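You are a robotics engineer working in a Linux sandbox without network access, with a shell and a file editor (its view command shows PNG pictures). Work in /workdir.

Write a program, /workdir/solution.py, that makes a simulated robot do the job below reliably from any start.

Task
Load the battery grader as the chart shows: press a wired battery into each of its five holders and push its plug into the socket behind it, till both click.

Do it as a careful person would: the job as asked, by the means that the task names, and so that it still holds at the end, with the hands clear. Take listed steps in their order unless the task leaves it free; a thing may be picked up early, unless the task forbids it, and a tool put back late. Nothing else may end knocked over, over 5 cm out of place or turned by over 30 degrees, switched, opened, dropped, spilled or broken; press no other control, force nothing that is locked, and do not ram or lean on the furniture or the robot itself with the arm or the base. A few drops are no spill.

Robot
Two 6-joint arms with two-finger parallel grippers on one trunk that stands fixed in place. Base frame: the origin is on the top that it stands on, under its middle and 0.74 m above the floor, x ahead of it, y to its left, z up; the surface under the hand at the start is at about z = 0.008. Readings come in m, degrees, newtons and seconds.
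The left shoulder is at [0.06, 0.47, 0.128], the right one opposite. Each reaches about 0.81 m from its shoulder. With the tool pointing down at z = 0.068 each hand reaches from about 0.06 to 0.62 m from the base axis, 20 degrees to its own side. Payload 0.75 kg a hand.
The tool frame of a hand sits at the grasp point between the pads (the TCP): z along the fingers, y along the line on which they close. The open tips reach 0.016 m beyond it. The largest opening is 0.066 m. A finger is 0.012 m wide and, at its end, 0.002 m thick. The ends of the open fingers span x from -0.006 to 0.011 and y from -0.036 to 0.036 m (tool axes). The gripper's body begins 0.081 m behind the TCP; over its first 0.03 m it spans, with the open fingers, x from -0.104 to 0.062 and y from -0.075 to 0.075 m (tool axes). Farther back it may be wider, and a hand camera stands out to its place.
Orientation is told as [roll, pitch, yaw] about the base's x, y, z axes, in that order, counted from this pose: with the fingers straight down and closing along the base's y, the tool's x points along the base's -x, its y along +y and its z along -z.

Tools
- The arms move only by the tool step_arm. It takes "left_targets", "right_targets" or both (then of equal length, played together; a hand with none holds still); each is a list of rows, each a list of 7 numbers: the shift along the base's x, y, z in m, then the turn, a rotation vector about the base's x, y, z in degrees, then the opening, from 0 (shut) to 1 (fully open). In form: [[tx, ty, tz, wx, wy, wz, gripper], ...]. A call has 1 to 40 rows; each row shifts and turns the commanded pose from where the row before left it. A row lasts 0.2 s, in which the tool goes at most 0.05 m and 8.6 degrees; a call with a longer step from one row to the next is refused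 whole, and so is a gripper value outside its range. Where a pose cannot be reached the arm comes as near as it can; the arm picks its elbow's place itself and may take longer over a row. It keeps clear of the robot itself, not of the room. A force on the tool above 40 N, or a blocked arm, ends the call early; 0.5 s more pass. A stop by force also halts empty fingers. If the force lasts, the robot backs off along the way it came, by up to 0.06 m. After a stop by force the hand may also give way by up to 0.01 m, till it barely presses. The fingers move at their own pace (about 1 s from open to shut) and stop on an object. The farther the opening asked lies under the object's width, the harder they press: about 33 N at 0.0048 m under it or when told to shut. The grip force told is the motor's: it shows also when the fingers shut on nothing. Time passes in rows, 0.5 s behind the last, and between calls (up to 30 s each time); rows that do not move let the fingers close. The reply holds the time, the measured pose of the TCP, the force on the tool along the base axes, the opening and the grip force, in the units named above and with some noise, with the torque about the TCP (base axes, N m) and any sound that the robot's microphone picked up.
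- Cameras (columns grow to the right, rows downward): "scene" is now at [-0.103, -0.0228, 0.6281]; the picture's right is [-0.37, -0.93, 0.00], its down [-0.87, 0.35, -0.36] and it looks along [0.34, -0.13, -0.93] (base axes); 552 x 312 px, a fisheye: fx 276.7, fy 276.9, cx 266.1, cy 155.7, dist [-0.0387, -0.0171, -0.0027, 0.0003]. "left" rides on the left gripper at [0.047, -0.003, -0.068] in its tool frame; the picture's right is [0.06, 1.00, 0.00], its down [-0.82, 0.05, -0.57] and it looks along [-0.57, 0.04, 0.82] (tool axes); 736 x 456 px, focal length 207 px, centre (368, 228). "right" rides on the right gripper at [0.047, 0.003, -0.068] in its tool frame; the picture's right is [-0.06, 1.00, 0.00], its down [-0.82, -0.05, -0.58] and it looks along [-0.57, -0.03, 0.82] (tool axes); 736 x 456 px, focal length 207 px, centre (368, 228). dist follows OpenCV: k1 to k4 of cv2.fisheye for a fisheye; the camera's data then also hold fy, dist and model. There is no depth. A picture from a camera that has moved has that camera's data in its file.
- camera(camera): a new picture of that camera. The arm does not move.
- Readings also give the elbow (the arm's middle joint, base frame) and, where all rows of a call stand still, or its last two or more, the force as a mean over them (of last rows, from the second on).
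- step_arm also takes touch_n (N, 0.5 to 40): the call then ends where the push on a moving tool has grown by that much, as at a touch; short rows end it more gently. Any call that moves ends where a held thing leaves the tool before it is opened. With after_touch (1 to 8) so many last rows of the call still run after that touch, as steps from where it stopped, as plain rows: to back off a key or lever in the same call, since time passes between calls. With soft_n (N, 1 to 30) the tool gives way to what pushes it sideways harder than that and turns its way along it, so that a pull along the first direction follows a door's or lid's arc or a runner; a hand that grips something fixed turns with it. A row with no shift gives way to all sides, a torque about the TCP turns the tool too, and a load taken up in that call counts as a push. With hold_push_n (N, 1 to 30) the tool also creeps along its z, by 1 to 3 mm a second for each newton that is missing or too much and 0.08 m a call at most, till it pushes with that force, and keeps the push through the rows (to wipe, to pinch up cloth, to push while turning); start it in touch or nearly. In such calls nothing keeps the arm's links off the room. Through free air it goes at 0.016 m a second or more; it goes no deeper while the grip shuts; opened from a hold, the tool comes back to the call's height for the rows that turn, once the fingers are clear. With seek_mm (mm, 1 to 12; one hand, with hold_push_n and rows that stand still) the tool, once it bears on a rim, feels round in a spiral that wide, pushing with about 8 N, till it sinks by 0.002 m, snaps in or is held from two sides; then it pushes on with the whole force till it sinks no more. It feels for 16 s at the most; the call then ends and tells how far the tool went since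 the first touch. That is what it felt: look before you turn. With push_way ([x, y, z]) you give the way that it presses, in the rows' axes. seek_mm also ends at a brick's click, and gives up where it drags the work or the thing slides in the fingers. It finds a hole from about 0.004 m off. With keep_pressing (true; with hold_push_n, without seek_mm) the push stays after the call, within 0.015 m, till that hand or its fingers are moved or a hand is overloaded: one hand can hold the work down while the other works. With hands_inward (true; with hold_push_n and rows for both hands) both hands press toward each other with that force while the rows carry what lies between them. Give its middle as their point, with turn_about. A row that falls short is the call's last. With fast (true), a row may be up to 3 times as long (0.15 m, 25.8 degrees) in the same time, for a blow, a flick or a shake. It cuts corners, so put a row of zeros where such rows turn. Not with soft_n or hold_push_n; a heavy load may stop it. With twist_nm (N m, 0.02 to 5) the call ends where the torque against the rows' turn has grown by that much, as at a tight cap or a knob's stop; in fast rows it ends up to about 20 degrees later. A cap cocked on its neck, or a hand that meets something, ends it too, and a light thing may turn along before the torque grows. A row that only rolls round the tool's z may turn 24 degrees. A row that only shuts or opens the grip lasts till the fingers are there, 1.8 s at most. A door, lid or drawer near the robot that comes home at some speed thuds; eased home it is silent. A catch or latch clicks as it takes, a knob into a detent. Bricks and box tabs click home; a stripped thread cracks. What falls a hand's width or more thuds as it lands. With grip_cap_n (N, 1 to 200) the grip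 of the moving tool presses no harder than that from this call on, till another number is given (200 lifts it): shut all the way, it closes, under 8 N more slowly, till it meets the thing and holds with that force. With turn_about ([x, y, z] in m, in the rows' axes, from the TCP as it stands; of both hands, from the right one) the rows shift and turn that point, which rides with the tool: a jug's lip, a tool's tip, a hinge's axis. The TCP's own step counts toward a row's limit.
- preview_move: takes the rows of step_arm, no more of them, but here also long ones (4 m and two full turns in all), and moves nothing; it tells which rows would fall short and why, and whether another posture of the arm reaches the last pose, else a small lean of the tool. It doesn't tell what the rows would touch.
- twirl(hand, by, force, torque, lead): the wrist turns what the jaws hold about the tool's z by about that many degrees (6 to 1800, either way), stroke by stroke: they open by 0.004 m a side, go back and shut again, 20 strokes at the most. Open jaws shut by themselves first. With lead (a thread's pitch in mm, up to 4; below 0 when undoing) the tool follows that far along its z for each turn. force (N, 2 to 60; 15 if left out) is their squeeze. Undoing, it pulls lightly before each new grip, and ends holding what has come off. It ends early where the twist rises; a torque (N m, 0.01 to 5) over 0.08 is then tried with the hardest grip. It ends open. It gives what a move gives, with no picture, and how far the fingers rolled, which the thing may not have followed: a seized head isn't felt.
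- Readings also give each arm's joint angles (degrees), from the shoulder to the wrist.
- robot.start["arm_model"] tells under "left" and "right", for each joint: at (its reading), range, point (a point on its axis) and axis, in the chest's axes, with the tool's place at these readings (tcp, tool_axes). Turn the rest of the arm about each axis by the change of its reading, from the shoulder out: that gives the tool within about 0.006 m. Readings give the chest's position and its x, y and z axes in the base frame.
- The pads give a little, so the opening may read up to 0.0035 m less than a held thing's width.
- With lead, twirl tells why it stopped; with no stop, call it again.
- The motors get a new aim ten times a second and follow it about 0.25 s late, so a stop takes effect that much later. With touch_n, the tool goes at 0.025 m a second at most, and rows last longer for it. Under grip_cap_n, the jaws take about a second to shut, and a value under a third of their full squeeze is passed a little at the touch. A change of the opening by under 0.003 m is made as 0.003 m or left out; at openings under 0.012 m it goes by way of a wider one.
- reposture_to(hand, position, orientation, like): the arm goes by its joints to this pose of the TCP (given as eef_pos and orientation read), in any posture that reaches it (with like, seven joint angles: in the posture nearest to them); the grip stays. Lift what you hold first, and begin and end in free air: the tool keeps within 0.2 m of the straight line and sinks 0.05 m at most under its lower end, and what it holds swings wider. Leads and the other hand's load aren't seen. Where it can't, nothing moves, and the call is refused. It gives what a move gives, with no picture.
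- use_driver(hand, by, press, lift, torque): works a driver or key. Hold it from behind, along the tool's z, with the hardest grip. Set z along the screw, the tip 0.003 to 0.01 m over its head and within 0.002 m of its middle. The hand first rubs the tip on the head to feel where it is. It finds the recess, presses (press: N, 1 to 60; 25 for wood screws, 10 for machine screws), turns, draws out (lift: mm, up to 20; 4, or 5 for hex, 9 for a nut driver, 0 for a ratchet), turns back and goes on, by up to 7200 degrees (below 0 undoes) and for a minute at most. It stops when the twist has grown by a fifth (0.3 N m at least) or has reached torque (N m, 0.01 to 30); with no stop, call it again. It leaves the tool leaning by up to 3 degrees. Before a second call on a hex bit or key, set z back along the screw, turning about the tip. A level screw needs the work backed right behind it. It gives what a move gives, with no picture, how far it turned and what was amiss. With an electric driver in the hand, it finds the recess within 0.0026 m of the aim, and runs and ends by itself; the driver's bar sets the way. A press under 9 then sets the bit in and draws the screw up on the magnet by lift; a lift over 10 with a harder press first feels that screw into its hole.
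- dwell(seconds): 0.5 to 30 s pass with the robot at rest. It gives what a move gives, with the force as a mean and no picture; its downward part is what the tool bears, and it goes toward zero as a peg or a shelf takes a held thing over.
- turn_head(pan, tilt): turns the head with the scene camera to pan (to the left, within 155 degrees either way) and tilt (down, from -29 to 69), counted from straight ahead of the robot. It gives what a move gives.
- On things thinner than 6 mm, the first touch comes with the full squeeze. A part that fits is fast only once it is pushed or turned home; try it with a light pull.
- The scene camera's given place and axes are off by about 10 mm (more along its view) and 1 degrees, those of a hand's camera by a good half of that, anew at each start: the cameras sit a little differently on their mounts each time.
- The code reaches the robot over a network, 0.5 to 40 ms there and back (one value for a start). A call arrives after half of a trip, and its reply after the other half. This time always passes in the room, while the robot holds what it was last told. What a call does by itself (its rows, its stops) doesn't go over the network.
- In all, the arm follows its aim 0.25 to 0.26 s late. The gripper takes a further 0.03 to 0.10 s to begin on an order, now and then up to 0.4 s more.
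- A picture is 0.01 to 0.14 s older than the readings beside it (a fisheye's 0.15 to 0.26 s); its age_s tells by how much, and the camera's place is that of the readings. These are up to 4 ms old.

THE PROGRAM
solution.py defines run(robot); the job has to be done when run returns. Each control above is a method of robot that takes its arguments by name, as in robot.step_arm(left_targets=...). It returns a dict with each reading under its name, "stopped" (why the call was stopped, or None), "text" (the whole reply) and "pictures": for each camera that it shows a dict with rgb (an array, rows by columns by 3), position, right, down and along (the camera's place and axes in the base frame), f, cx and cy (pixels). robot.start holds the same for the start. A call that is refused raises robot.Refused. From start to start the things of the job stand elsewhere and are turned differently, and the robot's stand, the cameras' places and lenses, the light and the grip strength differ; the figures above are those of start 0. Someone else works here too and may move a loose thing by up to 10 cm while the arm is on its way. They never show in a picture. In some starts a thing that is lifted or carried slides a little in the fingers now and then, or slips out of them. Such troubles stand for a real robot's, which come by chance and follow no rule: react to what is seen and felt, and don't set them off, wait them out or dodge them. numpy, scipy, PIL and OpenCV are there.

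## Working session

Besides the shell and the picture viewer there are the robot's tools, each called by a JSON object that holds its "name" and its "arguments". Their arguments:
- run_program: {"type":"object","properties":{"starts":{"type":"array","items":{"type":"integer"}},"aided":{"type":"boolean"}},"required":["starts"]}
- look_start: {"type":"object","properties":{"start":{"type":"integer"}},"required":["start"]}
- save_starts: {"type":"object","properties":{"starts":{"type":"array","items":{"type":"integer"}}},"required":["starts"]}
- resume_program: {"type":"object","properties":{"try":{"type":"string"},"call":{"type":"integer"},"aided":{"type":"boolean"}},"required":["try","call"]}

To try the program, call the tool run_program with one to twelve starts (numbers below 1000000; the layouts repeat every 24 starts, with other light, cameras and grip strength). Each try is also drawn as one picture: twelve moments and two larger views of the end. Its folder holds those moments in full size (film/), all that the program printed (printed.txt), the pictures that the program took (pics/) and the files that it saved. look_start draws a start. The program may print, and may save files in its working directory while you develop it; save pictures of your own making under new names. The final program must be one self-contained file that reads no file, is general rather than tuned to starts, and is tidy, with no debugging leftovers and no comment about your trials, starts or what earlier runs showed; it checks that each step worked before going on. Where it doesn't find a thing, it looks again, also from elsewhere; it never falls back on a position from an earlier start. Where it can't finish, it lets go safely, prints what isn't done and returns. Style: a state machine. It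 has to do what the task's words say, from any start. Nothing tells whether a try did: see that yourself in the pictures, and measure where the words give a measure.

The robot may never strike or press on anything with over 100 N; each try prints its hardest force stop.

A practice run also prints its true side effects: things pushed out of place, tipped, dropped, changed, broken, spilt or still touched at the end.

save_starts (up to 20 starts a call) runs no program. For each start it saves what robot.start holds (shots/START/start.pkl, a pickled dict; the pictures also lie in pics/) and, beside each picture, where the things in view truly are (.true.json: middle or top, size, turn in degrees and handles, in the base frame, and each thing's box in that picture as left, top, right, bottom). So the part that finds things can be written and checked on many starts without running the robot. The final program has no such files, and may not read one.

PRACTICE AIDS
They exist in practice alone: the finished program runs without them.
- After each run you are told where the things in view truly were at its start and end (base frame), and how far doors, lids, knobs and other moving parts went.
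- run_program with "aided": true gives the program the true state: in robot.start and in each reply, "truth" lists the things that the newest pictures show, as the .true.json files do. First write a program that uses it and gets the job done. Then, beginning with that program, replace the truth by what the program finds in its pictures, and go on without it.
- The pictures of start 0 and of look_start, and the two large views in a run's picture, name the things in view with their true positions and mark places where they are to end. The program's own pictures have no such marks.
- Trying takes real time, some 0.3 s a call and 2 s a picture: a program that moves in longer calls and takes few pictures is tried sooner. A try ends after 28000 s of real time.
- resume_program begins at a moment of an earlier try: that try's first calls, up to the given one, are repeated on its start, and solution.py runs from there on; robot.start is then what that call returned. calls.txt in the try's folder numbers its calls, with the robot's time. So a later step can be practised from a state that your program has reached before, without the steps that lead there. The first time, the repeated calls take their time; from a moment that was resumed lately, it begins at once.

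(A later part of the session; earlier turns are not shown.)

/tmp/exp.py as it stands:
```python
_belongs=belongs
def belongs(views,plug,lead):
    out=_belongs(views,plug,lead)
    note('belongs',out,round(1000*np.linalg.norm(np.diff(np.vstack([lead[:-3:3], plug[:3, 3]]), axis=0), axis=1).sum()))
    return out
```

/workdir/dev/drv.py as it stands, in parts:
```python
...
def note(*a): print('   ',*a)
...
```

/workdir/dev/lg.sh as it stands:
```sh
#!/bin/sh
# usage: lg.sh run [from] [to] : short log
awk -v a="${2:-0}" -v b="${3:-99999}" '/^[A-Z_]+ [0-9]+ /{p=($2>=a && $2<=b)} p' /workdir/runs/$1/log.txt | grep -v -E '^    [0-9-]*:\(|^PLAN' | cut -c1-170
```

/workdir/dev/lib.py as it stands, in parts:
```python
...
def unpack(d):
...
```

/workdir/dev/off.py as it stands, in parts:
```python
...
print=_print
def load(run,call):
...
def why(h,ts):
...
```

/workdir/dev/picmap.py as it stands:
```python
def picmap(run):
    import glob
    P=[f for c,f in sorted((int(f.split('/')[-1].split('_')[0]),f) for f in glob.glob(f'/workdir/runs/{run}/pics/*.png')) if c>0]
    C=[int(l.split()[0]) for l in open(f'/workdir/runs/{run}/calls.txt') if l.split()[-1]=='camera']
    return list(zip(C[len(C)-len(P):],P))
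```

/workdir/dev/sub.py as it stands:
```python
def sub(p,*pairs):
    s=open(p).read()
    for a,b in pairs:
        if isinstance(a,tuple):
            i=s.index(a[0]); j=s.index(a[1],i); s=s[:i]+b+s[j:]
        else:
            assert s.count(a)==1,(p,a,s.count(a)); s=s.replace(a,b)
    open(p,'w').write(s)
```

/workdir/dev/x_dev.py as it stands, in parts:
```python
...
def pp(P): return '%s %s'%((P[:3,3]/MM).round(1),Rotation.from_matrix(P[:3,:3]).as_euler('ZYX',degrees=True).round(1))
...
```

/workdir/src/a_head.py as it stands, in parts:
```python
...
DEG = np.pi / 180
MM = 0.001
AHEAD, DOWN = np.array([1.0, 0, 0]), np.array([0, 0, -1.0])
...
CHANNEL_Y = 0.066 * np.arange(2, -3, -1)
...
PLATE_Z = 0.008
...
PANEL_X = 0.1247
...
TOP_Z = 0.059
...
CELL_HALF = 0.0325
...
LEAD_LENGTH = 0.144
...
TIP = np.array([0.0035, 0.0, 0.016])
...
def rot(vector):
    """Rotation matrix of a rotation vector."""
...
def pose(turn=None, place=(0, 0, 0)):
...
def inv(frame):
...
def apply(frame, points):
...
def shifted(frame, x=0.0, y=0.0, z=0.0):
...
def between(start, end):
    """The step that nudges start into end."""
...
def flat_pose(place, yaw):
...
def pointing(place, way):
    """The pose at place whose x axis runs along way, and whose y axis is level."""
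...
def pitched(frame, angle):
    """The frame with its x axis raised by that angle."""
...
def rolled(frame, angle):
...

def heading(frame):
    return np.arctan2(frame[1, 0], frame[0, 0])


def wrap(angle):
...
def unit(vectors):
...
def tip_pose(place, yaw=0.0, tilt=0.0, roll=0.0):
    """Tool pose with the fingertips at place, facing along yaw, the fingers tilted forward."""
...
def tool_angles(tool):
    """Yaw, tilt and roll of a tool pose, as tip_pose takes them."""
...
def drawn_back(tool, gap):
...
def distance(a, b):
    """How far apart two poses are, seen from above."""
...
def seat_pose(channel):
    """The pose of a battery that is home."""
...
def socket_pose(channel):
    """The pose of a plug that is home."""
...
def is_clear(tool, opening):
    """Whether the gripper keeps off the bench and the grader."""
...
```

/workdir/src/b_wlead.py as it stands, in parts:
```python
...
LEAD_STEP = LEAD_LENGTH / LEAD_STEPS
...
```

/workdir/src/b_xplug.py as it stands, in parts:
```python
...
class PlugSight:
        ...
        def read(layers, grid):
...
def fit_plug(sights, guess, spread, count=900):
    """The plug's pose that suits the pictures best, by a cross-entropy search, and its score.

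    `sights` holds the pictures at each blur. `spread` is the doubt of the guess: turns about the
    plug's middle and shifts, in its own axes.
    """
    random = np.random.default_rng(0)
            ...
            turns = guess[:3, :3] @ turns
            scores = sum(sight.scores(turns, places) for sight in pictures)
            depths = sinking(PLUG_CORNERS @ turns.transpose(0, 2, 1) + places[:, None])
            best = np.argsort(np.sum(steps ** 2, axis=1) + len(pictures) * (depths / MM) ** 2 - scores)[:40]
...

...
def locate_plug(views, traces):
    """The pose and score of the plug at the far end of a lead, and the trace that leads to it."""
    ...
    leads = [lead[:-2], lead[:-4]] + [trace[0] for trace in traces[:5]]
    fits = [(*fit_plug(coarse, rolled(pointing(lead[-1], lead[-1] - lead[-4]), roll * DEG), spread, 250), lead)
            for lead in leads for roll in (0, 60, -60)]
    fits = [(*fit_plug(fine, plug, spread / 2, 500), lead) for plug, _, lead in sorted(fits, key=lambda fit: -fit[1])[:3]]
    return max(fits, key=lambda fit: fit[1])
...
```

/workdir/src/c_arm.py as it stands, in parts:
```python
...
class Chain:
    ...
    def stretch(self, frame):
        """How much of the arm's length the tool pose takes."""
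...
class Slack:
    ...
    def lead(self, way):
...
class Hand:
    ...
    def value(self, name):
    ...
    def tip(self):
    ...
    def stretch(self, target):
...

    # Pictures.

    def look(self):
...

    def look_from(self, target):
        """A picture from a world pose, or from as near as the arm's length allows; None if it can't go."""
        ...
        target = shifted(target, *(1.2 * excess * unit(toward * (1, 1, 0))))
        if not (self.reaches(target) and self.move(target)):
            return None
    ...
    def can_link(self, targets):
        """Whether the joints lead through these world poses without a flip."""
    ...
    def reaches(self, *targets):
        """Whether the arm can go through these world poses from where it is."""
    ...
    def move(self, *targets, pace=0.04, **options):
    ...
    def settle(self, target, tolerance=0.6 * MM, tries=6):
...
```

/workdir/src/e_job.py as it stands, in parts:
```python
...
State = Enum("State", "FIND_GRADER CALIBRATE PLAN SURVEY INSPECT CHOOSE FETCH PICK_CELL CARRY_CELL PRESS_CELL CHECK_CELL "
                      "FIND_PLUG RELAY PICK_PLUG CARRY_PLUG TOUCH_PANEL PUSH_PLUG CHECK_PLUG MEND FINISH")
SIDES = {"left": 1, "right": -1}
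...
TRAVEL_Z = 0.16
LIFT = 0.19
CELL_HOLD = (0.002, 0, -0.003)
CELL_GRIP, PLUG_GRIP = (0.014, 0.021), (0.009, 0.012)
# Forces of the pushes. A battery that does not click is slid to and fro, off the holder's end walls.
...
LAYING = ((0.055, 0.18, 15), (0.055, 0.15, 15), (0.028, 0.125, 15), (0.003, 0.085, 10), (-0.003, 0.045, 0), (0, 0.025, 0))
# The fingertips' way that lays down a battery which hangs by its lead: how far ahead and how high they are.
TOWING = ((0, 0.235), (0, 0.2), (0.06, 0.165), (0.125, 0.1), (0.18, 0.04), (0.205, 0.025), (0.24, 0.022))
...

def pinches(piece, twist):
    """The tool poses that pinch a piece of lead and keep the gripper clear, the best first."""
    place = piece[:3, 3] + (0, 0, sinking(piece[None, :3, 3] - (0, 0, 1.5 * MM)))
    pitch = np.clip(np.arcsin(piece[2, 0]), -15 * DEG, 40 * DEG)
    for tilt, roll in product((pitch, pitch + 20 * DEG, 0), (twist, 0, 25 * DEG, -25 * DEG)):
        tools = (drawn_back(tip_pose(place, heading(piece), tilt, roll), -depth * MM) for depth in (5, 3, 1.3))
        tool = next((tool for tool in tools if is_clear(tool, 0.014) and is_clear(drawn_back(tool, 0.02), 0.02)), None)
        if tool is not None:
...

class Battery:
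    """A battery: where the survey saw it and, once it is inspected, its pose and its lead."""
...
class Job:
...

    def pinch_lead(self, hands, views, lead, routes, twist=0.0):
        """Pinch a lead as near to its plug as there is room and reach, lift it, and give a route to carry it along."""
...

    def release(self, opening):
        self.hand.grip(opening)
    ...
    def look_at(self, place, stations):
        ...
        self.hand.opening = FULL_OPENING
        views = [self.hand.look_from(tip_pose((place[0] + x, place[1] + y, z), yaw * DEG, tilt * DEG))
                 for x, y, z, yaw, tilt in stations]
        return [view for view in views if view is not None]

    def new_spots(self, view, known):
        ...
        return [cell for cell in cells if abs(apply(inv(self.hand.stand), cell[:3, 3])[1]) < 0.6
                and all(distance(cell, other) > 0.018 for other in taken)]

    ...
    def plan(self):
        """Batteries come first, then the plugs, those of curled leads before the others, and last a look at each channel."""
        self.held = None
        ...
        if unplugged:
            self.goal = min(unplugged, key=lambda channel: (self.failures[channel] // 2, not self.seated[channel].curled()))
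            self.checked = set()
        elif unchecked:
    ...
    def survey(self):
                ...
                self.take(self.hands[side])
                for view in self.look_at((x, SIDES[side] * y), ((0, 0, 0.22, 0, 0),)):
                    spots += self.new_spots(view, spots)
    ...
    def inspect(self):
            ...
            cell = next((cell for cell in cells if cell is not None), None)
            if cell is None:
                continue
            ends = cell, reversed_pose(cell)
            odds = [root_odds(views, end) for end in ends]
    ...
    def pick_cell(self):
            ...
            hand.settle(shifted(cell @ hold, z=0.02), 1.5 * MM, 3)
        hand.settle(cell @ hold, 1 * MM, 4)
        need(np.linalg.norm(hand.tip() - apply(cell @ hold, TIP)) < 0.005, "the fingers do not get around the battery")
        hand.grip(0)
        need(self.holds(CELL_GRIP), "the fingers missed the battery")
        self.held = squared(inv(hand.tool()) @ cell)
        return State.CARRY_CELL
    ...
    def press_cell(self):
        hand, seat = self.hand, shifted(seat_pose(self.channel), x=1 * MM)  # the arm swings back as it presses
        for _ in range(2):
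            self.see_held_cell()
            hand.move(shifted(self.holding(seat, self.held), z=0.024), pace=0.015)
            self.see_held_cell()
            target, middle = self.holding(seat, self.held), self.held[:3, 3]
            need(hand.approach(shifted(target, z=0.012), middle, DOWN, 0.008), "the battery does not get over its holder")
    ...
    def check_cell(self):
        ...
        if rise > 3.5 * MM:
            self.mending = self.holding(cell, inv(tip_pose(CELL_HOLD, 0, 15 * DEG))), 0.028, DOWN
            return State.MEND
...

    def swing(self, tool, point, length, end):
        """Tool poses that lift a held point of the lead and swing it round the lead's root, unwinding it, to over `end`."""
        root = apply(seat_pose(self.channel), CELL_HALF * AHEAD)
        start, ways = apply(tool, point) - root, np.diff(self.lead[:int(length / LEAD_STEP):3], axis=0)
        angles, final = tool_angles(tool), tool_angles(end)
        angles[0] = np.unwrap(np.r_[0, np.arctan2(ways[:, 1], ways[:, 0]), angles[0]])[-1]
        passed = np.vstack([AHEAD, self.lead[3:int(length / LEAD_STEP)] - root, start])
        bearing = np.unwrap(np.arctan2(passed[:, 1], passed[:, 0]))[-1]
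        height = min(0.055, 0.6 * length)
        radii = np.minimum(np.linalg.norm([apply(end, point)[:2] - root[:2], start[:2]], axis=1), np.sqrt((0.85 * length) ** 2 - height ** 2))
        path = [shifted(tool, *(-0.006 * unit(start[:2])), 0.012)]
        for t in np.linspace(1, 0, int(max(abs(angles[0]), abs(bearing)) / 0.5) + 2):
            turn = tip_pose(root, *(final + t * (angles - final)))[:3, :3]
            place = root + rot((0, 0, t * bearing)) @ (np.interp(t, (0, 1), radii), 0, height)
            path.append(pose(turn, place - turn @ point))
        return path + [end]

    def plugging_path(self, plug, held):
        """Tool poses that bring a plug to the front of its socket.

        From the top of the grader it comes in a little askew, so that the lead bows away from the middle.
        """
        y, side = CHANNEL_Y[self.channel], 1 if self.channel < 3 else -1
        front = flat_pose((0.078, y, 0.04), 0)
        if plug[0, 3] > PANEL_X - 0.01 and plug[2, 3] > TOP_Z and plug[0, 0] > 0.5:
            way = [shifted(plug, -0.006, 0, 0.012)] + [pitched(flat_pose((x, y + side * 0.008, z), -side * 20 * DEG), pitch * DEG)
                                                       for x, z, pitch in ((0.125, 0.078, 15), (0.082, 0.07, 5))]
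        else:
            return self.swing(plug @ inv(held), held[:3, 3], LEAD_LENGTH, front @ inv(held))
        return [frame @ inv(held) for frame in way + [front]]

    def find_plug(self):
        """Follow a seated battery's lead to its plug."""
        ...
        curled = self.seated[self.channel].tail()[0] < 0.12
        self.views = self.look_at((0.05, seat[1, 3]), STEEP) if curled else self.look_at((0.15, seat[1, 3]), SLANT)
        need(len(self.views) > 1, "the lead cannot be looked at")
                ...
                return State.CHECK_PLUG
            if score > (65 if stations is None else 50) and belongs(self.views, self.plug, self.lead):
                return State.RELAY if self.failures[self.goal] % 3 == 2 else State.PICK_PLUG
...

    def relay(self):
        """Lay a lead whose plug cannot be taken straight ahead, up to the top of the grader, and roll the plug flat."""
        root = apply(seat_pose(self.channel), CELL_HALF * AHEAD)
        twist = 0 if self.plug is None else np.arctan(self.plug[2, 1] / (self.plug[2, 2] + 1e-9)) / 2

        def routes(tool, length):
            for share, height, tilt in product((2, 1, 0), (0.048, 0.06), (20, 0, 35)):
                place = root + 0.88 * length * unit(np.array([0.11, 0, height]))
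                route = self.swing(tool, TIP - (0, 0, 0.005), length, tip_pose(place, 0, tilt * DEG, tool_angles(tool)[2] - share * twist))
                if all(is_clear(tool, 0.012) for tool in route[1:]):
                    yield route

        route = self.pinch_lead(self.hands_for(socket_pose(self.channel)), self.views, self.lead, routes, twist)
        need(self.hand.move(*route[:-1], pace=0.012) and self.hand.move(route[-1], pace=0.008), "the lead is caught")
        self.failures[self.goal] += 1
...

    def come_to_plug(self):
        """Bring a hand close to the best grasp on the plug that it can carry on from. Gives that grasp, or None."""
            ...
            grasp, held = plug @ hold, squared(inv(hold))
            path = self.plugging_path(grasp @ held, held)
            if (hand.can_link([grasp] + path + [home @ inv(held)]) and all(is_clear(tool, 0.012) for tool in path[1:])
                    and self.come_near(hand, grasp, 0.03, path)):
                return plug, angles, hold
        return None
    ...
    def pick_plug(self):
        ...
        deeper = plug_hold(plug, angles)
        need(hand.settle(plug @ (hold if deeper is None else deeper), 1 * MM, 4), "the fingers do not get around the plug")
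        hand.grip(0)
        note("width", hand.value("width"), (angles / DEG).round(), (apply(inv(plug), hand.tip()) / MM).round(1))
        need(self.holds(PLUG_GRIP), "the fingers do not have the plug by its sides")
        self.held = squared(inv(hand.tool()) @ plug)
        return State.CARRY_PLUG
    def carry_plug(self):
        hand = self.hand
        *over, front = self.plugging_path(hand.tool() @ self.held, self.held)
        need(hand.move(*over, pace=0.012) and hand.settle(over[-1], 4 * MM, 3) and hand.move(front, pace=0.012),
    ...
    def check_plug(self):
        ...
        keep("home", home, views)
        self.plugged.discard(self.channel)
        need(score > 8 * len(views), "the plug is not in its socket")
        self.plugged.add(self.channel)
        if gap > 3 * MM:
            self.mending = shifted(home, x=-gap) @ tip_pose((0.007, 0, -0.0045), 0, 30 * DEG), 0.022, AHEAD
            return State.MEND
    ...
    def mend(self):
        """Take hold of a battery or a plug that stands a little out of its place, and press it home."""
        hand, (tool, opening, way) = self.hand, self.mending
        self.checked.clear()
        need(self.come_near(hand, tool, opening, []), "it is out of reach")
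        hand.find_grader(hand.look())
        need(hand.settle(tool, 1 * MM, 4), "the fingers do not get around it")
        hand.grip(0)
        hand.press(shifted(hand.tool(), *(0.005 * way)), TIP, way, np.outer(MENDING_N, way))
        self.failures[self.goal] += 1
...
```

```bash
cd /workdir; cat > /tmp/ed.py <<'EOF'
exec(open('/workdir/dev/sub.py').read())
sub('/workdir/src/a_head.py',('''def heading(frame):''','''def twist(plug):
    """How far a plug is rolled from lying flat, either side up."""
    return wrap(2 * np.arctan2(plug[2, 1], plug[2, 2])) / 2


def heading(frame):'''))
sub('/workdir/src/c_arm.py',(('    def look_from(self, target):','        if not (self.reaches(target) and'),'''    def look_from(self, station, place):
        """A picture from a world pose, swung about a place as far as the arm's length demands; None if it can't go."""
        axis = unit(np.cross((0, 0, 1), apply(self.stand, self.chain.shoulder) - place))
        for angle in np.arange(0, 48, 3) * DEG:
            target = pose(rot(angle * axis), place - rot(angle * axis) @ place) @ station
            target = shifted(target, z=apply(station, TIP)[2] - apply(target, TIP)[2])
            if self.stretch(target) < 0.95:
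                break
'''))
sub('/workdir/src/e_job.py',
('FIND_PLUG RELAY PICK_PLUG','FIND_PLUG RELAY ROLL_CELL PICK_PLUG'),
('''def pinches(piece, twist):''','''def pinches(piece):'''),
('''(twist, 0, 25 * DEG, -25 * DEG)''','''(0, 25 * DEG, -25 * DEG)'''),
('''routes, twist=0.0):''','''routes):'''),
('''pinches(piece, twist):
                route''','''pinches(piece):
                route'''),
('''    def release(self, opening):''','''    def take_hold(self, tool, widths):
        """Move the open fingers around a thing, and shut them on its sides."""
        self.hand.settle(tool, 1 * MM, 4)
        need(np.linalg.norm(self.hand.tip() - apply(tool, TIP)) < 0.005, "the fingers do not get around it")
        self.hand.grip(0)
        need(self.holds(widths), "the fingers do not have it by its sides")

    def release(self, opening):'''),
('''        views = [self.hand.look_from(tip_pose((place[0] + x, place[1] + y, z), yaw * DEG, tilt * DEG))
                 for x, y, z, yaw, tilt in stations]
''','''        views = [self.hand.look_from(tip_pose((place[0] + x, place[1] + y, z), yaw * DEG, tilt * DEG), np.array(place))
                 for x, y, z, yaw, tilt in stations]
'''),
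('''self.look_at((x, SIDES[side] * y), ''','''self.look_at((x, SIDES[side] * y, 0), '''),
('''self.look_at((0.05, seat[1, 3]), STEEP) if curled else self.look_at((0.15, seat[1, 3]), SLANT)''','''self.look_at((0.05, seat[1, 3], PLATE_Z), STEEP) if curled else self.look_at((0.15, seat[1, 3], TOP_Z), SLANT)'''),
('''                and all(distance(cell, other) > 0.018 for other in taken)]''','''                and all(np.any(np.abs(apply(inv(other), cell[:3, 3])[:2]) > (0.035, 0.016)) for other in taken)]'''),
('''            if cell is None:
                continue
''','''            if cell is None or any(distance(cell, seat_pose(channel)) < 0.008 for channel in self.seated):
                continue
'''),
('''        hand.settle(cell @ hold, 1 * MM, 4)
        need(np.linalg.norm(hand.tip() - apply(cell @ hold, TIP)) < 0.005, "the fingers do not get around the battery")
        hand.grip(0)
        need(self.holds(CELL_GRIP), "the fingers missed the battery")
''','''        self.take_hold(cell @ hold, CELL_GRIP)
'''),
(('    def swing(self','    def find_plug(self)'),'''    def swing(self, tool, point, length, end):
        """Tool poses that lift a held point of the lead, unwind it over the lead's root, and lay it out to `end`.

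        A lead that strays from its own lane goes high, over the leads of the others.
        """
        root = apply(seat_pose(self.channel), CELL_HALF * AHEAD)
        start, ways = apply(tool, point) - root, np.diff(self.lead[:int(length / LEAD_STEP):3], axis=0)
        angles, final = tool_angles(tool), tool_angles(end)
        angles[0] = np.unwrap(np.r_[0, np.arctan2(ways[:, 1], ways[:, 0]), angles[0]])[-1]
        passed = np.vstack([AHEAD, self.lead[3:int(length / LEAD_STEP)] - root, start])
        bearing = np.unwrap(np.arctan2(passed[:, 1], passed[:, 0]))[-1]
        summit = length * np.array((0.38, 0, 0.7) if np.abs(self.lead[:, 1] - root[1]).max() > LANE else (0.66, 0, 0.48))
        path = [shifted(tool, *(-0.006 * unit(start[:2])), 0.012)]
        for t in np.linspace(1, 0, int(max(abs(angles[0]), abs(bearing)) / 0.5) + 2):
            turn = tip_pose(root, *(final + t * (angles - final)))[:3, :3]
            path.append(pose(turn, root + rot((0, 0, t * bearing)) @ summit - turn @ point))
        return path + [end]

    def plugging_path(self, plug, held):
        """Tool poses that bring a plug to the front of its socket.

        It comes in from the top of the grader and a little askew, so that the lead bows away from the middle.
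        """
        y, side = CHANNEL_Y[self.channel], 1 if self.channel < 3 else -1
        top, *way = [pitched(flat_pose((x, y + side * aside, z), side * yaw * DEG), pitch * DEG) @ inv(held) for x, aside, z, yaw, pitch in PLUGGING]
        if plug[0, 3] > PANEL_X - 0.01 and abs(plug[1, 3] - y) < LANE and plug[2, 3] > TOP_Z and plug[0, 0] > 0.5:
            return [shifted(plug, -0.006, 0, 0.012) @ inv(held)] + way
        return self.swing(plug @ inv(held), held[:3, 3], LEAD_LENGTH, top) + way

'''),
('''# The fingertips' way that lays''','''# The plug's way to its socket: its x, how far aside it is, its height, and its yaw and pitch in degrees.
PLUGGING = ((0.142, 0, 0.08, 0, 15), (0.125, 0.008, 0.078, -20, 15), (0.082, 0.008, 0.07, -20, 5), (0.078, 0, 0.04, 0, 0))
# The fingertips' way that lays'''),
('''LIFT = 0.19
''','''LIFT = 0.19
LANE = 0.035
'''),
(('    def relay(self):','        need(self.hand.move(*route[:-1]'),'''    def relay(self):
        """Lay a lead whose plug cannot be taken straight ahead, up to the top of the grader."""
        root = apply(seat_pose(self.channel), CELL_HALF * AHEAD)

        def routes(tool, length):
            for height, tilt in product((0.048, 0.06), (20, 0, 35)):
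                place = root + 0.88 * length * unit(np.array([0.11, 0, height]))
                route = self.swing(tool, TIP - (0, 0, 0.005), length, tip_pose(place, 0, tilt * DEG))
                if all(is_clear(tool, 0.012) for tool in route[1:]):
                    yield route

        route = self.pinch_lead(self.hands_for(socket_pose(self.channel)), self.views, self.lead, routes)
'''),
('''    def come_to_plug(self):''','''    def roll_cell(self):
        """Roll a battery in its holder, which turns its plug flat by way of the lead."""
        seat, angle = seat_pose(self.channel), twist(self.plug)
        hand, hold = self.hands_for(seat)[0], tip_pose((0.002, 0, -0.001), 0, 22 * DEG)
        rolls = [roll for roll in np.arange(-21, 22, 3) * DEG if hand.stretch(rolled(seat, roll) @ hold) < 0.96]
        rolls = sorted(rolls, key=abs)[:round(abs(angle) / (3 * DEG)) + 1]
        tools = [rolled(seat, roll) @ hold for roll in sorted(rolls, key=lambda roll: -angle * roll)]
        self.failures["roll", self.channel] += 1
        if len(tools) > 2 and self.come_near(hand, tools[0], 0.025, tools[1:]):
            hand.find_grader(hand.look())
            self.take_hold(tools[0], CELL_GRIP)
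            hand.move(*tools[1::2], tools[-1])
            self.release(0.025)
        return State.CHECK_CELL

    def come_to_plug(self):'''),
('''        for _ in range(2):
            grasp = self.come_to_plug()
''','''        for _ in range(2):
            if self.plug[2, 3] > TOP_Z and abs(twist(self.plug)) > 20 * DEG and self.failures["roll", self.channel] < 4:
                return State.ROLL_CELL
            grasp = self.come_to_plug()
'''),
('''        need(hand.settle(plug @ (hold if deeper is None else deeper), 1 * MM, 4), "the fingers do not get around the plug")
        hand.grip(0)
        note("width", hand.value("width"), (angles / DEG).round(), (apply(inv(plug), hand.tip()) / MM).round(1))
        need(self.holds(PLUG_GRIP), "the fingers do not have the plug by its sides")
''','''        self.take_hold(plug @ (hold if deeper is None else deeper), PLUG_GRIP)
        note("width", hand.value("width"), (angles / DEG).round(), (apply(inv(plug), hand.tip()) / MM).round(1))
'''),
('''        self.plugged.discard(self.channel)
        need(score > 8 * len(views), "the plug is not in its socket")
''','''        if score < -5 * len(views):
            self.plugged.discard(self.channel)
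        need(score > 8 * len(views), "the plug is not seen in its socket")
'''),
('''inv(tip_pose(CELL_HOLD, 0, 15 * DEG))), 0.028, DOWN''','''inv(tip_pose(CELL_HOLD, 0, 15 * DEG))), CELL_GRIP, DOWN'''),
(''', 0, 30 * DEG), 0.022, AHEAD''',''', 0, 30 * DEG), PLUG_GRIP, AHEAD'''),
('''        hand, (tool, opening, way) = self.hand, self.mending
''','''        hand, (tool, widths, way) = self.hand, self.mending
        opening = widths[0] + 0.013
'''),
('''        need(hand.settle(tool, 1 * MM, 4), "the fingers do not get around it")
        hand.grip(0)
''','''        self.take_hold(tool, widths)
'''),
('''            self.goal = min(unplugged, key=lambda channel: (self.failures[channel] // 2, not self.seated[channel].curled()))
''','''            stack = {channel: (index + 1) * battery.curled() for index, (channel, battery) in enumerate(self.seated.items())}
            self.goal = min(unplugged, key=lambda channel: (self.failures[channel] // 3, -stack[channel]))
'''),
('''those of curled leads before the others, and''','''those of curled leads first and from the top down, and'''),
)
EOF
python3 /tmp/ed.py; cat /tmp/bash_jobs.1000/f6b2054582e2/stdout; ps aux | grep t.py | head -4
```

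```text
265
agent     4946  0.0  0.0   4320  2640 ?        S    11:23   0:00 grep t.py
```

```bash
wc -l /tmp/bash_jobs.1000/f6b2054582e2/stdout; sort -u /tmp/bash_jobs.1000/f6b2054582e2/stdout | cut -c5- | awk 'NR%2==0' | head -40
```

```text
50 /tmp/bash_jobs.1000/f6b2054582e2/stdout
start11 359 0 fit 50 s74 | ref 29 -> 28 s74 | lead 42
start11 902 3 fit 50 s63 | ref 29 -> 28 s56 | lead 14
start17 352 0 fit 1 s111 | ref 16 -> 13 s115 | lead -34
start17 759 3 fit 50 s66 | ref 27 -> 24 s55 | lead 40
start21 1963 0 fit 58 s20 | ref -1 -> -3 s89 | lead 58
start21 3108 0 fit 45 s35 | ref 4 -> 1 s101 | lead 62
start21 886 3 fit 52 s67 | ref 29 -> 28 s60 | lead 20
start22 2677 2 fit 60 s-11 | ref 2 -> -1 s114 | lead 68
start22 507 0 fit 49 s96 | ref 32 -> 25 s85 | lead 34
start22 887 3 fit 51 s85 | ref 31 -> 32 s79 | lead 30
start3 431 1 fit 49 s28 | ref 28 -> 23 s35 | lead 13
start3 756 2 fit 58 s88 | ref 39 -> 44 s89 | lead 11
start10 478 4 fit 51 s77 | ref 29 -> 28 s83 | lead 34
start15 466 4 fit 51 s93 | ref 30 -> 31 s95 | lead 14
start16 1216 1 fit -62 s2 | ref -13 -> -19 s74 | lead -64
start18 542 4 fit 52 s74 | ref 28 -> 25 s61 | lead 7
start18 687 2 fit 50 s72 | ref 28 -> 29 s51 | lead 31
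start19 400 1 fit 53 s29 | ref 26 -> 24 s36 | lead -43
start19 569 3 fit 52 s62 | ref 25 -> 25 s34 | lead 16
start23 626 4 fit 49 s79 | ref 28 -> 22 s75 | lead 28
start23 778 2 fit 51 s61 | ref 31 -> 31 s47 | lead 41
start5 582 3 fit 54 s64 | ref 26 -> 26 s67 | lead 17
start9 434 1 fit 51 s55 | ref 28 -> 27 s46 | lead -43
start9 602 3 fit 52 s59 | ref 29 -> 26 s48 | lead 5
```

```bash
cd /workdir; cat > /tmp/ed.py <<'EOF'
exec(open('/workdir/dev/sub.py').read())
sub('/workdir/src/b_xplug.py',
('''    plug's middle and shifts, in its own axes.
''','''    plug's middle and shifts, in its own axes. A steep pose counts less, as it is mostly the mirror image of a flatter one.
'''),
('''            scores = sum(sight.scores(turns, places) for sight in pictures)
''','''            steepness = np.maximum(np.abs(turns[:, 2, 0]) - 0.55, 0) / 0.07
            scores = sum(sight.scores(turns, places) - steepness ** 2 for sight in pictures)
'''),
('''    fits = [(*fit_plug(coarse, rolled(pointing(lead[-1], lead[-1] - lead[-4]), roll * DEG), spread, 250), lead)
            for lead in leads for roll in (0, 60, -60)]
''','''    ends = [pointing(lead[-1], np.clip(unit(lead[-1] - lead[-4]), (-1, -1, -0.2), (1, 1, 0.4))) for lead in leads]
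    fits = [(*fit_plug(coarse, rolled(end, roll * DEG), spread, 250), lead) for lead, end in zip(leads, ends) for roll in (0, 60, -60)]
'''))
EOF
python3 /tmp/ed.py; cat > /tmp/t.py <<'EOF'
exec(open('/workdir/dev/off.py').read())
from multiprocessing import Pool
cv2.setNumThreads(1)
C=pickle.load(open('/workdir/dev/plugs.pkl','rb')); R=pickle.load(open('/tmp/R.pkl','rb'))
pit=lambda P:np.arcsin(P[2,0])/DEG
def err(P,ref): return min(np.linalg.norm(between(P,r)[:3]) for r in (ref,rolled(ref,np.pi)))/DEG
I=[i for i,r in enumerate(R) if err(r[4],r[8])>14 or i%8==0]
def one(i):
    run,n,ch,vs,ref=C[i]; views=[unpack(d) for d in vs]
    return locate_plug(views,R[i][3])[:2]
N=Pool(2).map(one,I)
for name,L in (('old',[(R[i][4],R[i][5]) for i in I]),('new',N)):
    e=np.array([err(P,R[i][8]) for (P,s),i in zip(L,I)]); s=np.array([s for P,s in L])
    print(name,len(I),'accepted',(s>65).sum(),'accepted wrong',((s>65)&(e>14)).sum(),'rejected right',((s<=65)&(e<=14)).sum(),'rejected wrong',((s<=65)&(e>14)).sum())
print(sorted((round(s),round(err(P,R[i][8]))) for (P,s),i in zip(N,I) if s<70 or err(P,R[i][8])>14))
EOF
time OMP_NUM_THREADS=1 python3 /tmp/t.py
```

```text
old 79 accepted 49 accepted wrong 24 rejected right 4 rejected wrong 26
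new 79 accepted 39 accepted wrong 1 rejected right 23 rejected wrong 17
[(-28, 111), (-19, 32), (-16, 121), (-3, 82), (11, 175), (12, 80), (14, 75), (17, 156), (22, 163), (24, 7), (24, 136), (34, 3), (34, 16), (37, 77), (38, 46), (38, 86), (41, 8), (46, 13), (46, 13), (46, 17), (49, 9), (49, 14), (51, 4), (53, 2), (54, 4), (54, 8), (55, 24), (56, 4), (56, 5), (56, 12), (57, 3), (59, 3), (59, 5), (61, 3), (61, 7), (62, 2), (62, 37), (64, 3), (65, 4), (65, 4), (65, 7), (66, 3), (66, 6), (103, 19)]
real	4m55.115s
user	9m37.139s
sys	0m2.452s
```

```bash
cd /workdir; python3 - <<'EOF'
exec(open('/workdir/dev/sub.py').read())
sub('/workdir/src/e_job.py',('(65 if stations is None else 50)','(55 if stations is None else 42)'))
EOF
cat > /tmp/t.py <<'EOF'
exec(open('/workdir/dev/off.py').read())
for run,n in (('053_start16',316),('053_start16',432),('053_start20',364),('053_start20',439),('053_start20',710),('052_start13',415),('052_start13',522),('053_start23',323),('053_start23',788)):
    S=pickle.load(open(f'/workdir/runs/{run}/states.pkl','rb')); n=min(k for k in S if k>=n)
    job=load(run,n); print(run,n,job.channel,pp(job.plug))
    home=socket_pose(job.channel)
    for h in job.hands_for(home):
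        G=plug_grasps(job.plug); ok=0
        for plug,angles in G:
            hold=plug_hold(plug,angles); grasp,held=plug@hold,squared(inv(hold)); path=job.plugging_path(grasp@held,held)
            ok+=h.can_link([grasp]+path+[home@inv(held)]) and all(is_clear(t,0.012) for t in path[1:])
        L=job.lead; piece=pointing(L[-5],L[-3]-L[-7]); root=apply(seat_pose(job.channel),CELL_HALF*AHEAD)
        tool=tip_pose(L[-5],heading(piece),5*DEG)
        print('  ',h.side,len(G),ok,why(h,[tool]+job.swing(tool,TIP-(0,0,.005),0.128,tip_pose(root+0.88*0.128*unit(np.array([.11,0,.048])),0,20*DEG))))
EOF
python3 /tmp/t.py; for r in 16 20 10; do grep -E "^CHECK_CELL [0-9]" runs/053_start$r/log.txt | head -8 | tr '\n' ' '; echo; done
```

```text
053_start16 316 0 [14.8 26.3 17. ] [-24.   16.2  13.9]
   left 0 0 ['ok', 'ok', 'ok', 'ok', 'ok', 'ok', 'ok', 'ok']
   right 0 0 ['ok', 'ok', 'S0.98', 'S0.99', 'S1.01', 'S1.02', 'S1.03', 'S1.05']
053_start16 432 1 [117.1 165.7  11.9] [79.5  2.4 -0.4]
   right 0 0 ['S1.09', 'S1.08', 'S1.01', 'S0.98', 'ok', 'ok', 'S0.97']
   left 0 0 ['ok', 'ok', 'S0.99', 'S1.01', 'S1.00', 'S0.97', 'S1.00']
053_start20 364 0 [ 98.5 193.    5.7] [39.7  4.4  5.8]
   left 13 13 ['ok', 'ok', 'ok', 'ok', 'ok', 'ok']
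   right 13 0 ['S1.07', 'S1.07', 'S1.07', 'S1.03', 'S0.99', 'S1.01']
053_start20 439 4 [130.3 -38.8  63.2] [ 22.3 -45.9  -6.4]
   right 16 16 ['ok', 'ok', 'ok', 'ok', 'ok', 'ok']
   left 16 0 ['S1.17', 'S1.17', 'S1.22', 'S1.24', 'S1.23', 'S1.24']
053_start20 710 3 [ 118.4 -169.5   12.5] [-88.8   1.    8. ]
   right 0 0 ['ok', 'ok', 'ok', 'ok', 'ok', 'ok', 'ok']
   left 0 0 ['S1.27', 'S1.26', 'S1.19', 'S1.15', 'S1.13', 'S1.13', 'S1.14']
052_start13 415 0 [110.4  36.5  20.2] [-61.8  20.1  35.7]
   left 0 0 ['S0.98', 'S0.97', 'ok', 'ok', 'ok', 'ok', 'ok']
   right 0 0 ['ok', 'ok', 'S1.00', 'S1.02', 'S1.02', 'S0.99', 'S1.01']
052_start13 522 1 [41.3 88.7 12.4] [120.   13.6  -1.2]
   right 1 0 ['ok', 'ok', 'S1.02', 'S0.99', 'ok', 'ok', 'ok', 'ok', 'ok']
   left 1 1 ['none', 'ok', 'none', 'S0.98', 'S1.00', 'S1.00', 'S0.98', 'ok', 'ok']
053_start23 323 0 [162.6 143.1  67.4] [  8.6 -23.1  50.1]
   left 10 1 ['S0.98', 'S0.98', 'ok', 'ok', 'ok']
   right 10 0 ['S1.13', 'S1.13', 'S1.10', 'S1.04', 'S1.05']
053_start23 793 2 [147.8  13.9  78.6] [  8.5 -24.2 -11.1]
   right 58 58 ['ok', 'ok', 'ok', 'ok', 'ok']
   left 58 0 ['S1.13', 'S1.13', 'S1.12', 'S1.08', 'S1.09']
CHECK_CELL 300 left 0 CHECK_CELL 333 right 0 CHECK_CELL 414 left 0 CHECK_CELL 443 left 1 CHECK_CELL 473 right 1 CHECK_CELL 503 right 1 CHECK_CELL 546 right 1 CHECK_CELL 612 right 4 
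CHECK_CELL 346 right 4 CHECK_CELL 422 left 0 CHECK_CELL 494 right 4 CHECK_CELL 561 right 4 CHECK_CELL 610 right 1 CHECK_CELL 693 right 1 CHECK_CELL 722 right 3 CHECK_CELL 769 right 3 
CHECK_CELL 304 left 0 CHECK_CELL 381 left 0 CHECK_CELL 460 left 1 CHECK_CELL 535 right 4 CHECK_CELL 612 right 3 CHECK_CELL 691 right 2 CHECK_CELL 705 left 0 CHECK_CELL 722 left 1 
```

```bash
cd /workdir; cat > /tmp/ed.py <<'EOF'
exec(open('/workdir/dev/sub.py').read())
sub('/workdir/src/c_arm.py',(('    def look_from(self, station, place):','        if not (self.reaches(target) and'),'''    def look_from(self, station, place):
        """A picture of a place from a world pose, or from as near to it as the arm's length allows; None if it can't go."""
        target = self.leaning(station, place)
        target = shifted(target, z=apply(station, TIP)[2] - apply(target, TIP)[2])
'''),
('''    # Pictures.
''','''    def leaning(self, target, place=None):
        """A world pose, leant about a place or its fingertips as far toward the shoulder as the arm's length demands."""
        place = apply(target, TIP) if place is None else np.array(place)
        axis = unit(np.cross((0, 0, 1), apply(self.stand, self.chain.shoulder) - place))
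        leant = [pose(turn, place - turn @ place) @ target for turn in map(rot, np.outer(np.arange(0, 42, 3) * DEG, axis))]
        return next((tool for tool in leant if self.stretch(tool) < 0.95), leant[-1])

    # Pictures.
'''))
sub('/workdir/src/e_job.py',
(''' tilt * DEG), np.array(place))''',''' tilt * DEG), place)'''),
('''def pinches(piece):''','''def pinches(hand, piece):'''),
('''        tools = (drawn_back(tip_pose(place, heading(piece), tilt, roll), -depth * MM) for depth in (5, 3, 1.3))
''','''        tools = (drawn_back(hand.leaning(tip_pose(place, heading(piece), tilt, roll)), -depth * MM) for depth in (5, 3, 1.3))
'''),
('''            for tool in pinches(piece):
                route = next((route for route in routes(tool, length) if hand.can_link([tool] + route)), None)
''','''            for tool in pinches(hand, piece):
                leant = (list(map(hand.leaning, route)) for route in routes(tool, length))
                route = next((route for route in leant if can_carry(hand, [tool] + route)), None)
'''),
('''class Battery:''','''def can_carry(hand, tools):
    """Whether a shut hand can go on from a grasp, the first of these tool poses, and is clear once it has lifted off."""
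    return hand.can_link(tools) and all(is_clear(tool, 0.012) for tool in tools[2:])


class Battery:'''),
('''                route = self.swing(tool, TIP - (0, 0, 0.005), length, tip_pose(place, 0, tilt * DEG))
                if all(is_clear(tool, 0.012) for tool in route[1:]):
                    yield route
''','''                yield self.swing(tool, TIP - (0, 0, 0.005), length, tip_pose(place, 0, tilt * DEG))
'''),
('''    def plugging_path(self, plug, held):''','''    def plugging_path(self, hand, plug, held):'''),
('''        return self.swing(plug @ inv(held), held[:3, 3], LEAD_LENGTH, top) + way''','''        return list(map(hand.leaning, self.swing(plug @ inv(held), held[:3, 3], LEAD_LENGTH, top) + way))'''),
('''            path = self.plugging_path(grasp @ held, held)
            if (hand.can_link([grasp] + path + [home @ inv(held)]) and all(is_clear(tool, 0.012) for tool in path[1:])
                    and self.come_near(hand, grasp, 0.03, path)):
''','''            path = self.plugging_path(hand, grasp @ held, held)
            if can_carry(hand, [grasp] + path) and hand.can_link([home @ inv(held)]) and self.come_near(hand, grasp, 0.03, path):
'''),
('''self.plugging_path(hand.tool() @ self.held, self.held)''','''self.plugging_path(hand, hand.tool() @ self.held, self.held)'''),
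)
sub('/workdir/src/e_job.py',(('        if plug[0, 3] > PANEL_X - 0.01 and abs','    def find_plug(self)'),'''        on_top = plug[0, 3] > PANEL_X - 0.01 and abs(plug[1, 3] - y) < LANE and plug[2, 3] > TOP_Z and plug[0, 0] > 0.5
        lift = [shifted(plug, -0.006, 0, 0.012) @ inv(held)] if on_top else self.swing(plug @ inv(held), held[:3, 3], LEAD_LENGTH, top)
        return list(map(hand.leaning, lift + way))

'''))
EOF
python3 /tmp/ed.py; cat > /tmp/t.py <<'EOF'
exec(open('/workdir/dev/off.py').read())
for run,n in (('053_start16',316),('053_start16',432),('052_start13',415),('052_start13',522)):
    S=pickle.load(open(f'/workdir/runs/{run}/states.pkl','rb')); n=min(k for k in S if k>=n)
    job=load(run,n); print(run,n,job.channel,pp(job.plug))
    home=socket_pose(job.channel)
    for h in job.hands_for(home):
        G=plug_grasps(job.plug); ok=0
        for plug,angles in G:
            hold=plug_hold(plug,angles); grasp,held=plug@hold,squared(inv(hold)); path=job.plugging_path(h,grasp@held,held)
            ok+=can_carry(h,[grasp]+path)
        L=job.lead; piece=pointing(L[-5],L[-3]-L[-7]); root=apply(seat_pose(job.channel),CELL_HALF*AHEAD); t0=time.time()
        T=list(pinches(h,piece))
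        print('  ',h.side,len(G),ok,[can_carry(h,[tool]+list(map(h.leaning,job.swing(tool,TIP-(0,0,.005),0.128,tip_pose(root+0.88*0.128*unit(np.array([.11,0,.048])),0,20*DEG))))) for tool in T],round(time.time()-t0,2))
EOF
python3 /tmp/t.py; python3 dev/res.py 053_start16 300; dev/mk.sh dev/x_dev.py dev/drv.py /tmp/res.py /tmp/exp.py
```

```text
053_start16 316 0 [14.8 26.3 17. ] [-24.   16.2  13.9]
   left 0 0 [True, True, True, True, True, True] 0.24
   right 0 0 [True, True, True, True] 0.17
053_start16 432 1 [117.1 165.7  11.9] [79.5  2.4 -0.4]
   right 0 0 [] 0.04
   left 0 0 [] 0.03
052_start13 415 0 [110.4  36.5  20.2] [-61.8  20.1  35.7]
   left 0 0 [True, True, True] 0.11
   right 0 0 [True, True] 0.1
052_start13 522 1 [41.3 88.7 12.4] [120.   13.6  -1.2]
   right 1 1 [] 0.04
   left 1 1 [] 0.04
```

{"name": "resume_program", "arguments": {"try": "053_start16", "call": 300}}

```text
start 16: the program ran to its end; ended at 1258 s after 692 calls; force stops 0; side effects: none; picture: runs/055_start16/film.png
truly, at the start (base frame, m): red battery lead middle [0.248, 0.295, 0.003]; wired battery middle [0.153, 0.265, 0.009], turned -76.0 degrees; white lead plug middle [0.327, 0.308, 0.004], turned -76.0 degrees; red battery lead middle [0.454, 0.193, 0.003]; wired battery middle [0.372, 0.251, 0.009], turned -120.0 degrees; white lead plug middle [0.528, 0.161, 0.004], turned -120.0 degrees; red battery lead middle [0.284, 0.21, 0.006]; wired battery middle [0.235, 0.209, 0.009], turned 10.0 degrees; white lead plug middle [0.35, 0.161, 0.004], turned -116.0 degrees; red battery lead middle [0.331, -0.328, 0.003]; wired battery middle [0.231, -0.318, 0.009], turned -91.0 degrees; white lead plug middle [0.411, -0.32, 0.004], turned -91.0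 degrees; red battery lead middle [0.332, -0.438, 0.003]; wired battery middle [0.232, -0.445, 0.009], turned -91.0 degrees; white lead plug middle [0.412, -0.449, 0.004], turned -91.0 degrees; loading chart middle [0.653, -0.101, 0.133], turned -90.0 degrees
truly, at the end (base frame, m): red battery lead middle [0.401, 0.002, 0.021]; wired battery middle [0.33, -0.014, 0.021], turned -90.0 degrees; white lead plug middle [0.45, -0.014, 0.034], turned -90.0 degrees; red battery lead middle [0.407, -0.093, 0.022]; wired battery middle [0.331, -0.08, 0.022], turned -90.0 degrees; white lead plug middle [0.45, -0.08, 0.034], turned -90.0 degrees; red battery lead middle [0.393, 0.068, 0.027]; wired battery middle [0.331, 0.052, 0.022], turned 90.0 degrees; white lead plug middle [0.45, 0.052, 0.034], turned 90.0 degrees; red battery lead middle [0.402, -0.164, 0.022]; wired battery middle [0.331, -0.146, 0.021], turned -90.0 degrees; white lead plug middle [0.45, -0.146, 0.034], turned -91.0 degrees; red battery lead middle [0.405, -0.198, 0.021]; wired battery middle [0.33, -0.212, 0.022], turned -90.0 degrees; white lead plug middle [0.45, -0.212, 0.034], turned -90.0 degrees
SETBACK 420 0 RELAY: there is no room for the fingers at the lead
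seated [0, 1, 2, 3, 4] plugged {0, 1, 2, 3, 4}
```

```bash
cd /workdir; dev/lg.sh 055_start16 300 660 | grep -v -E "^    (seat|belongs True|held|touch)|^CHECK_CELL|^TOUCH_PANEL |^CARRY|^PUSH" | cut -c1-130; grep gap runs/055_start16/log.txt; python3 dev/dv.py plug,wire 70 2 6 055_start16:330-560
```

```text
FIND_PLUG 307 left 0
    lead 3 0.64 0 [ 0.003 -0.032  0.089]
    plug 3 [14.1 24.4 13.9] [-16.7   7.4  16.1] 207
PICK_PLUG 316 left 0
RELAY 316 left 0
    pinch 0.121 [ 1.5 33.9 20.7] [-48.9  25.1   0. ] [-49. -15.   0.] [ 1. 31. 14.]
FIND_PLUG 338 left 0
    lead 3 0.49 0 [ 0.118 -0.024  0.054]
    plug 3 [114.4 109.5  75.8] [-7.4 26.3 86. ] 38
    lead 6 0.53 0 [ 0.118 -0.023  0.053]
    plug 6 [116.2 109.4  74.6] [-9.3 25.9 88.3] 75
PICK_PLUG 356 left 0
ROLL_CELL 356 left 0
FIND_PLUG 376 left 0
    lead 3 0.55 0 [ 0.122 -0.007  0.05 ]
    plug 3 [119.2 125.1  71.6] [-48.   19.6  40.3] 103
PICK_PLUG 385 left 0
ROLL_CELL 385 left 0
FIND_PLUG 402 left 0
    lead 3 0.61 0 [ 0.129  0.05  -0.007]
    plug 3 [125.3 179.1  24.4] [12.2 37.2 76.3] 3
    lead 6 0.56 0 [0.115 0.037 0.041]
    plug 6 [114.5 167.8  59.7] [-49.9 -14.9  12.5] 205
PICK_PLUG 420 left 0
RELAY 420 left 0
RELAY: there is no room for the fingers at the lead
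    left tip [119.6 220.5 114.1] rot [ 0.1 -5.  -0.2] F [ 2.1 -1.5  0.5] w 0.0657 g 0.0 n 420
FIND_PLUG 429 left 0
    lead 3 0.6 0 [ 0.129  0.05  -0.004]
    plug 3 [128.5 183.6  18.9] [20.1 34.9  6. ] -3
    lead 6 0.58 0 [0.115 0.037 0.04 ]
    plug 6 [115.  167.8  59.1] [-49.7 -14.7  18.4] 212
RELAY 447 left 0
    pinch 0.128 [103.1 178.2  55.1] [-30.6 -13.7   0. ] [-31.  14.  -0.] [-0. 20.  0.]
FIND_PLUG 469 left 0
    lead 3 0.57 0 [0.137 0.014 0.051]
    plug 3 [134.1 146.4  72.3] [  0.4  21.6 -92.2] 71
PICK_PLUG 478 left 0
ROLL_CELL 478 left 0
FIND_PLUG 495 left 0
    lead 3 0.54 0 [0.089 0.034 0.089]
    plug 3 [130.8 165.1  68.7] [-23.4   7.7  46.7] 95
PICK_PLUG 504 left 0
ROLL_CELL 504 left 0
MEND 521 left 0
FIND_PLUG 549 right 1
    lead 3 0.57 0 [0.154 0.009 0.053]
    plug 3 [150.4  74.3  77.2] [  4.7 -28.9  -1.8] 77
PICK_PLUG 558 right 1
    pregrasp [150.7  74.4  77.3] [  1.9 -28.8  -1.4] 59
    pregrasp [150.8  74.   77.5] [  4.4 -26.9  -1.1] 45
    width 0.0106 [ 0. 30.  0.] [ 8.8 -0.2 -4.6]
   [606] ['heard: snap']
FIND_PLUG 617 right 4
    lead 3 0.56 0 [0.151 0.001 0.056]
    plug 3 [ 150.5 -129.3   77.1] [  3.1 -21.8  -2.6] 86
PICK_PLUG 627 right 4
    pregrasp [ 150.3 -129.    75.8] [  0.3 -25.1  -1.1] 45
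    pregrasp [ 150.2 -128.7   76.5] [  0.2 -26.   -4.7] 52
    width 0.011 [ 0. 22.  0.] [10.1 -0.  -4.5]
    gap 1.5 74 [np.float64(1.5), np.float64(0.5)]
    gap 1.5 67 [np.float64(2.5), np.float64(1.5)]
    gap 1.5 81 [np.float64(0.5), np.float64(1.5)]
    gap 0.5 84 [np.float64(0.5), np.float64(0.5)]
    gap 0.5 94 [np.float64(0.5), np.float64(0.5)]
```

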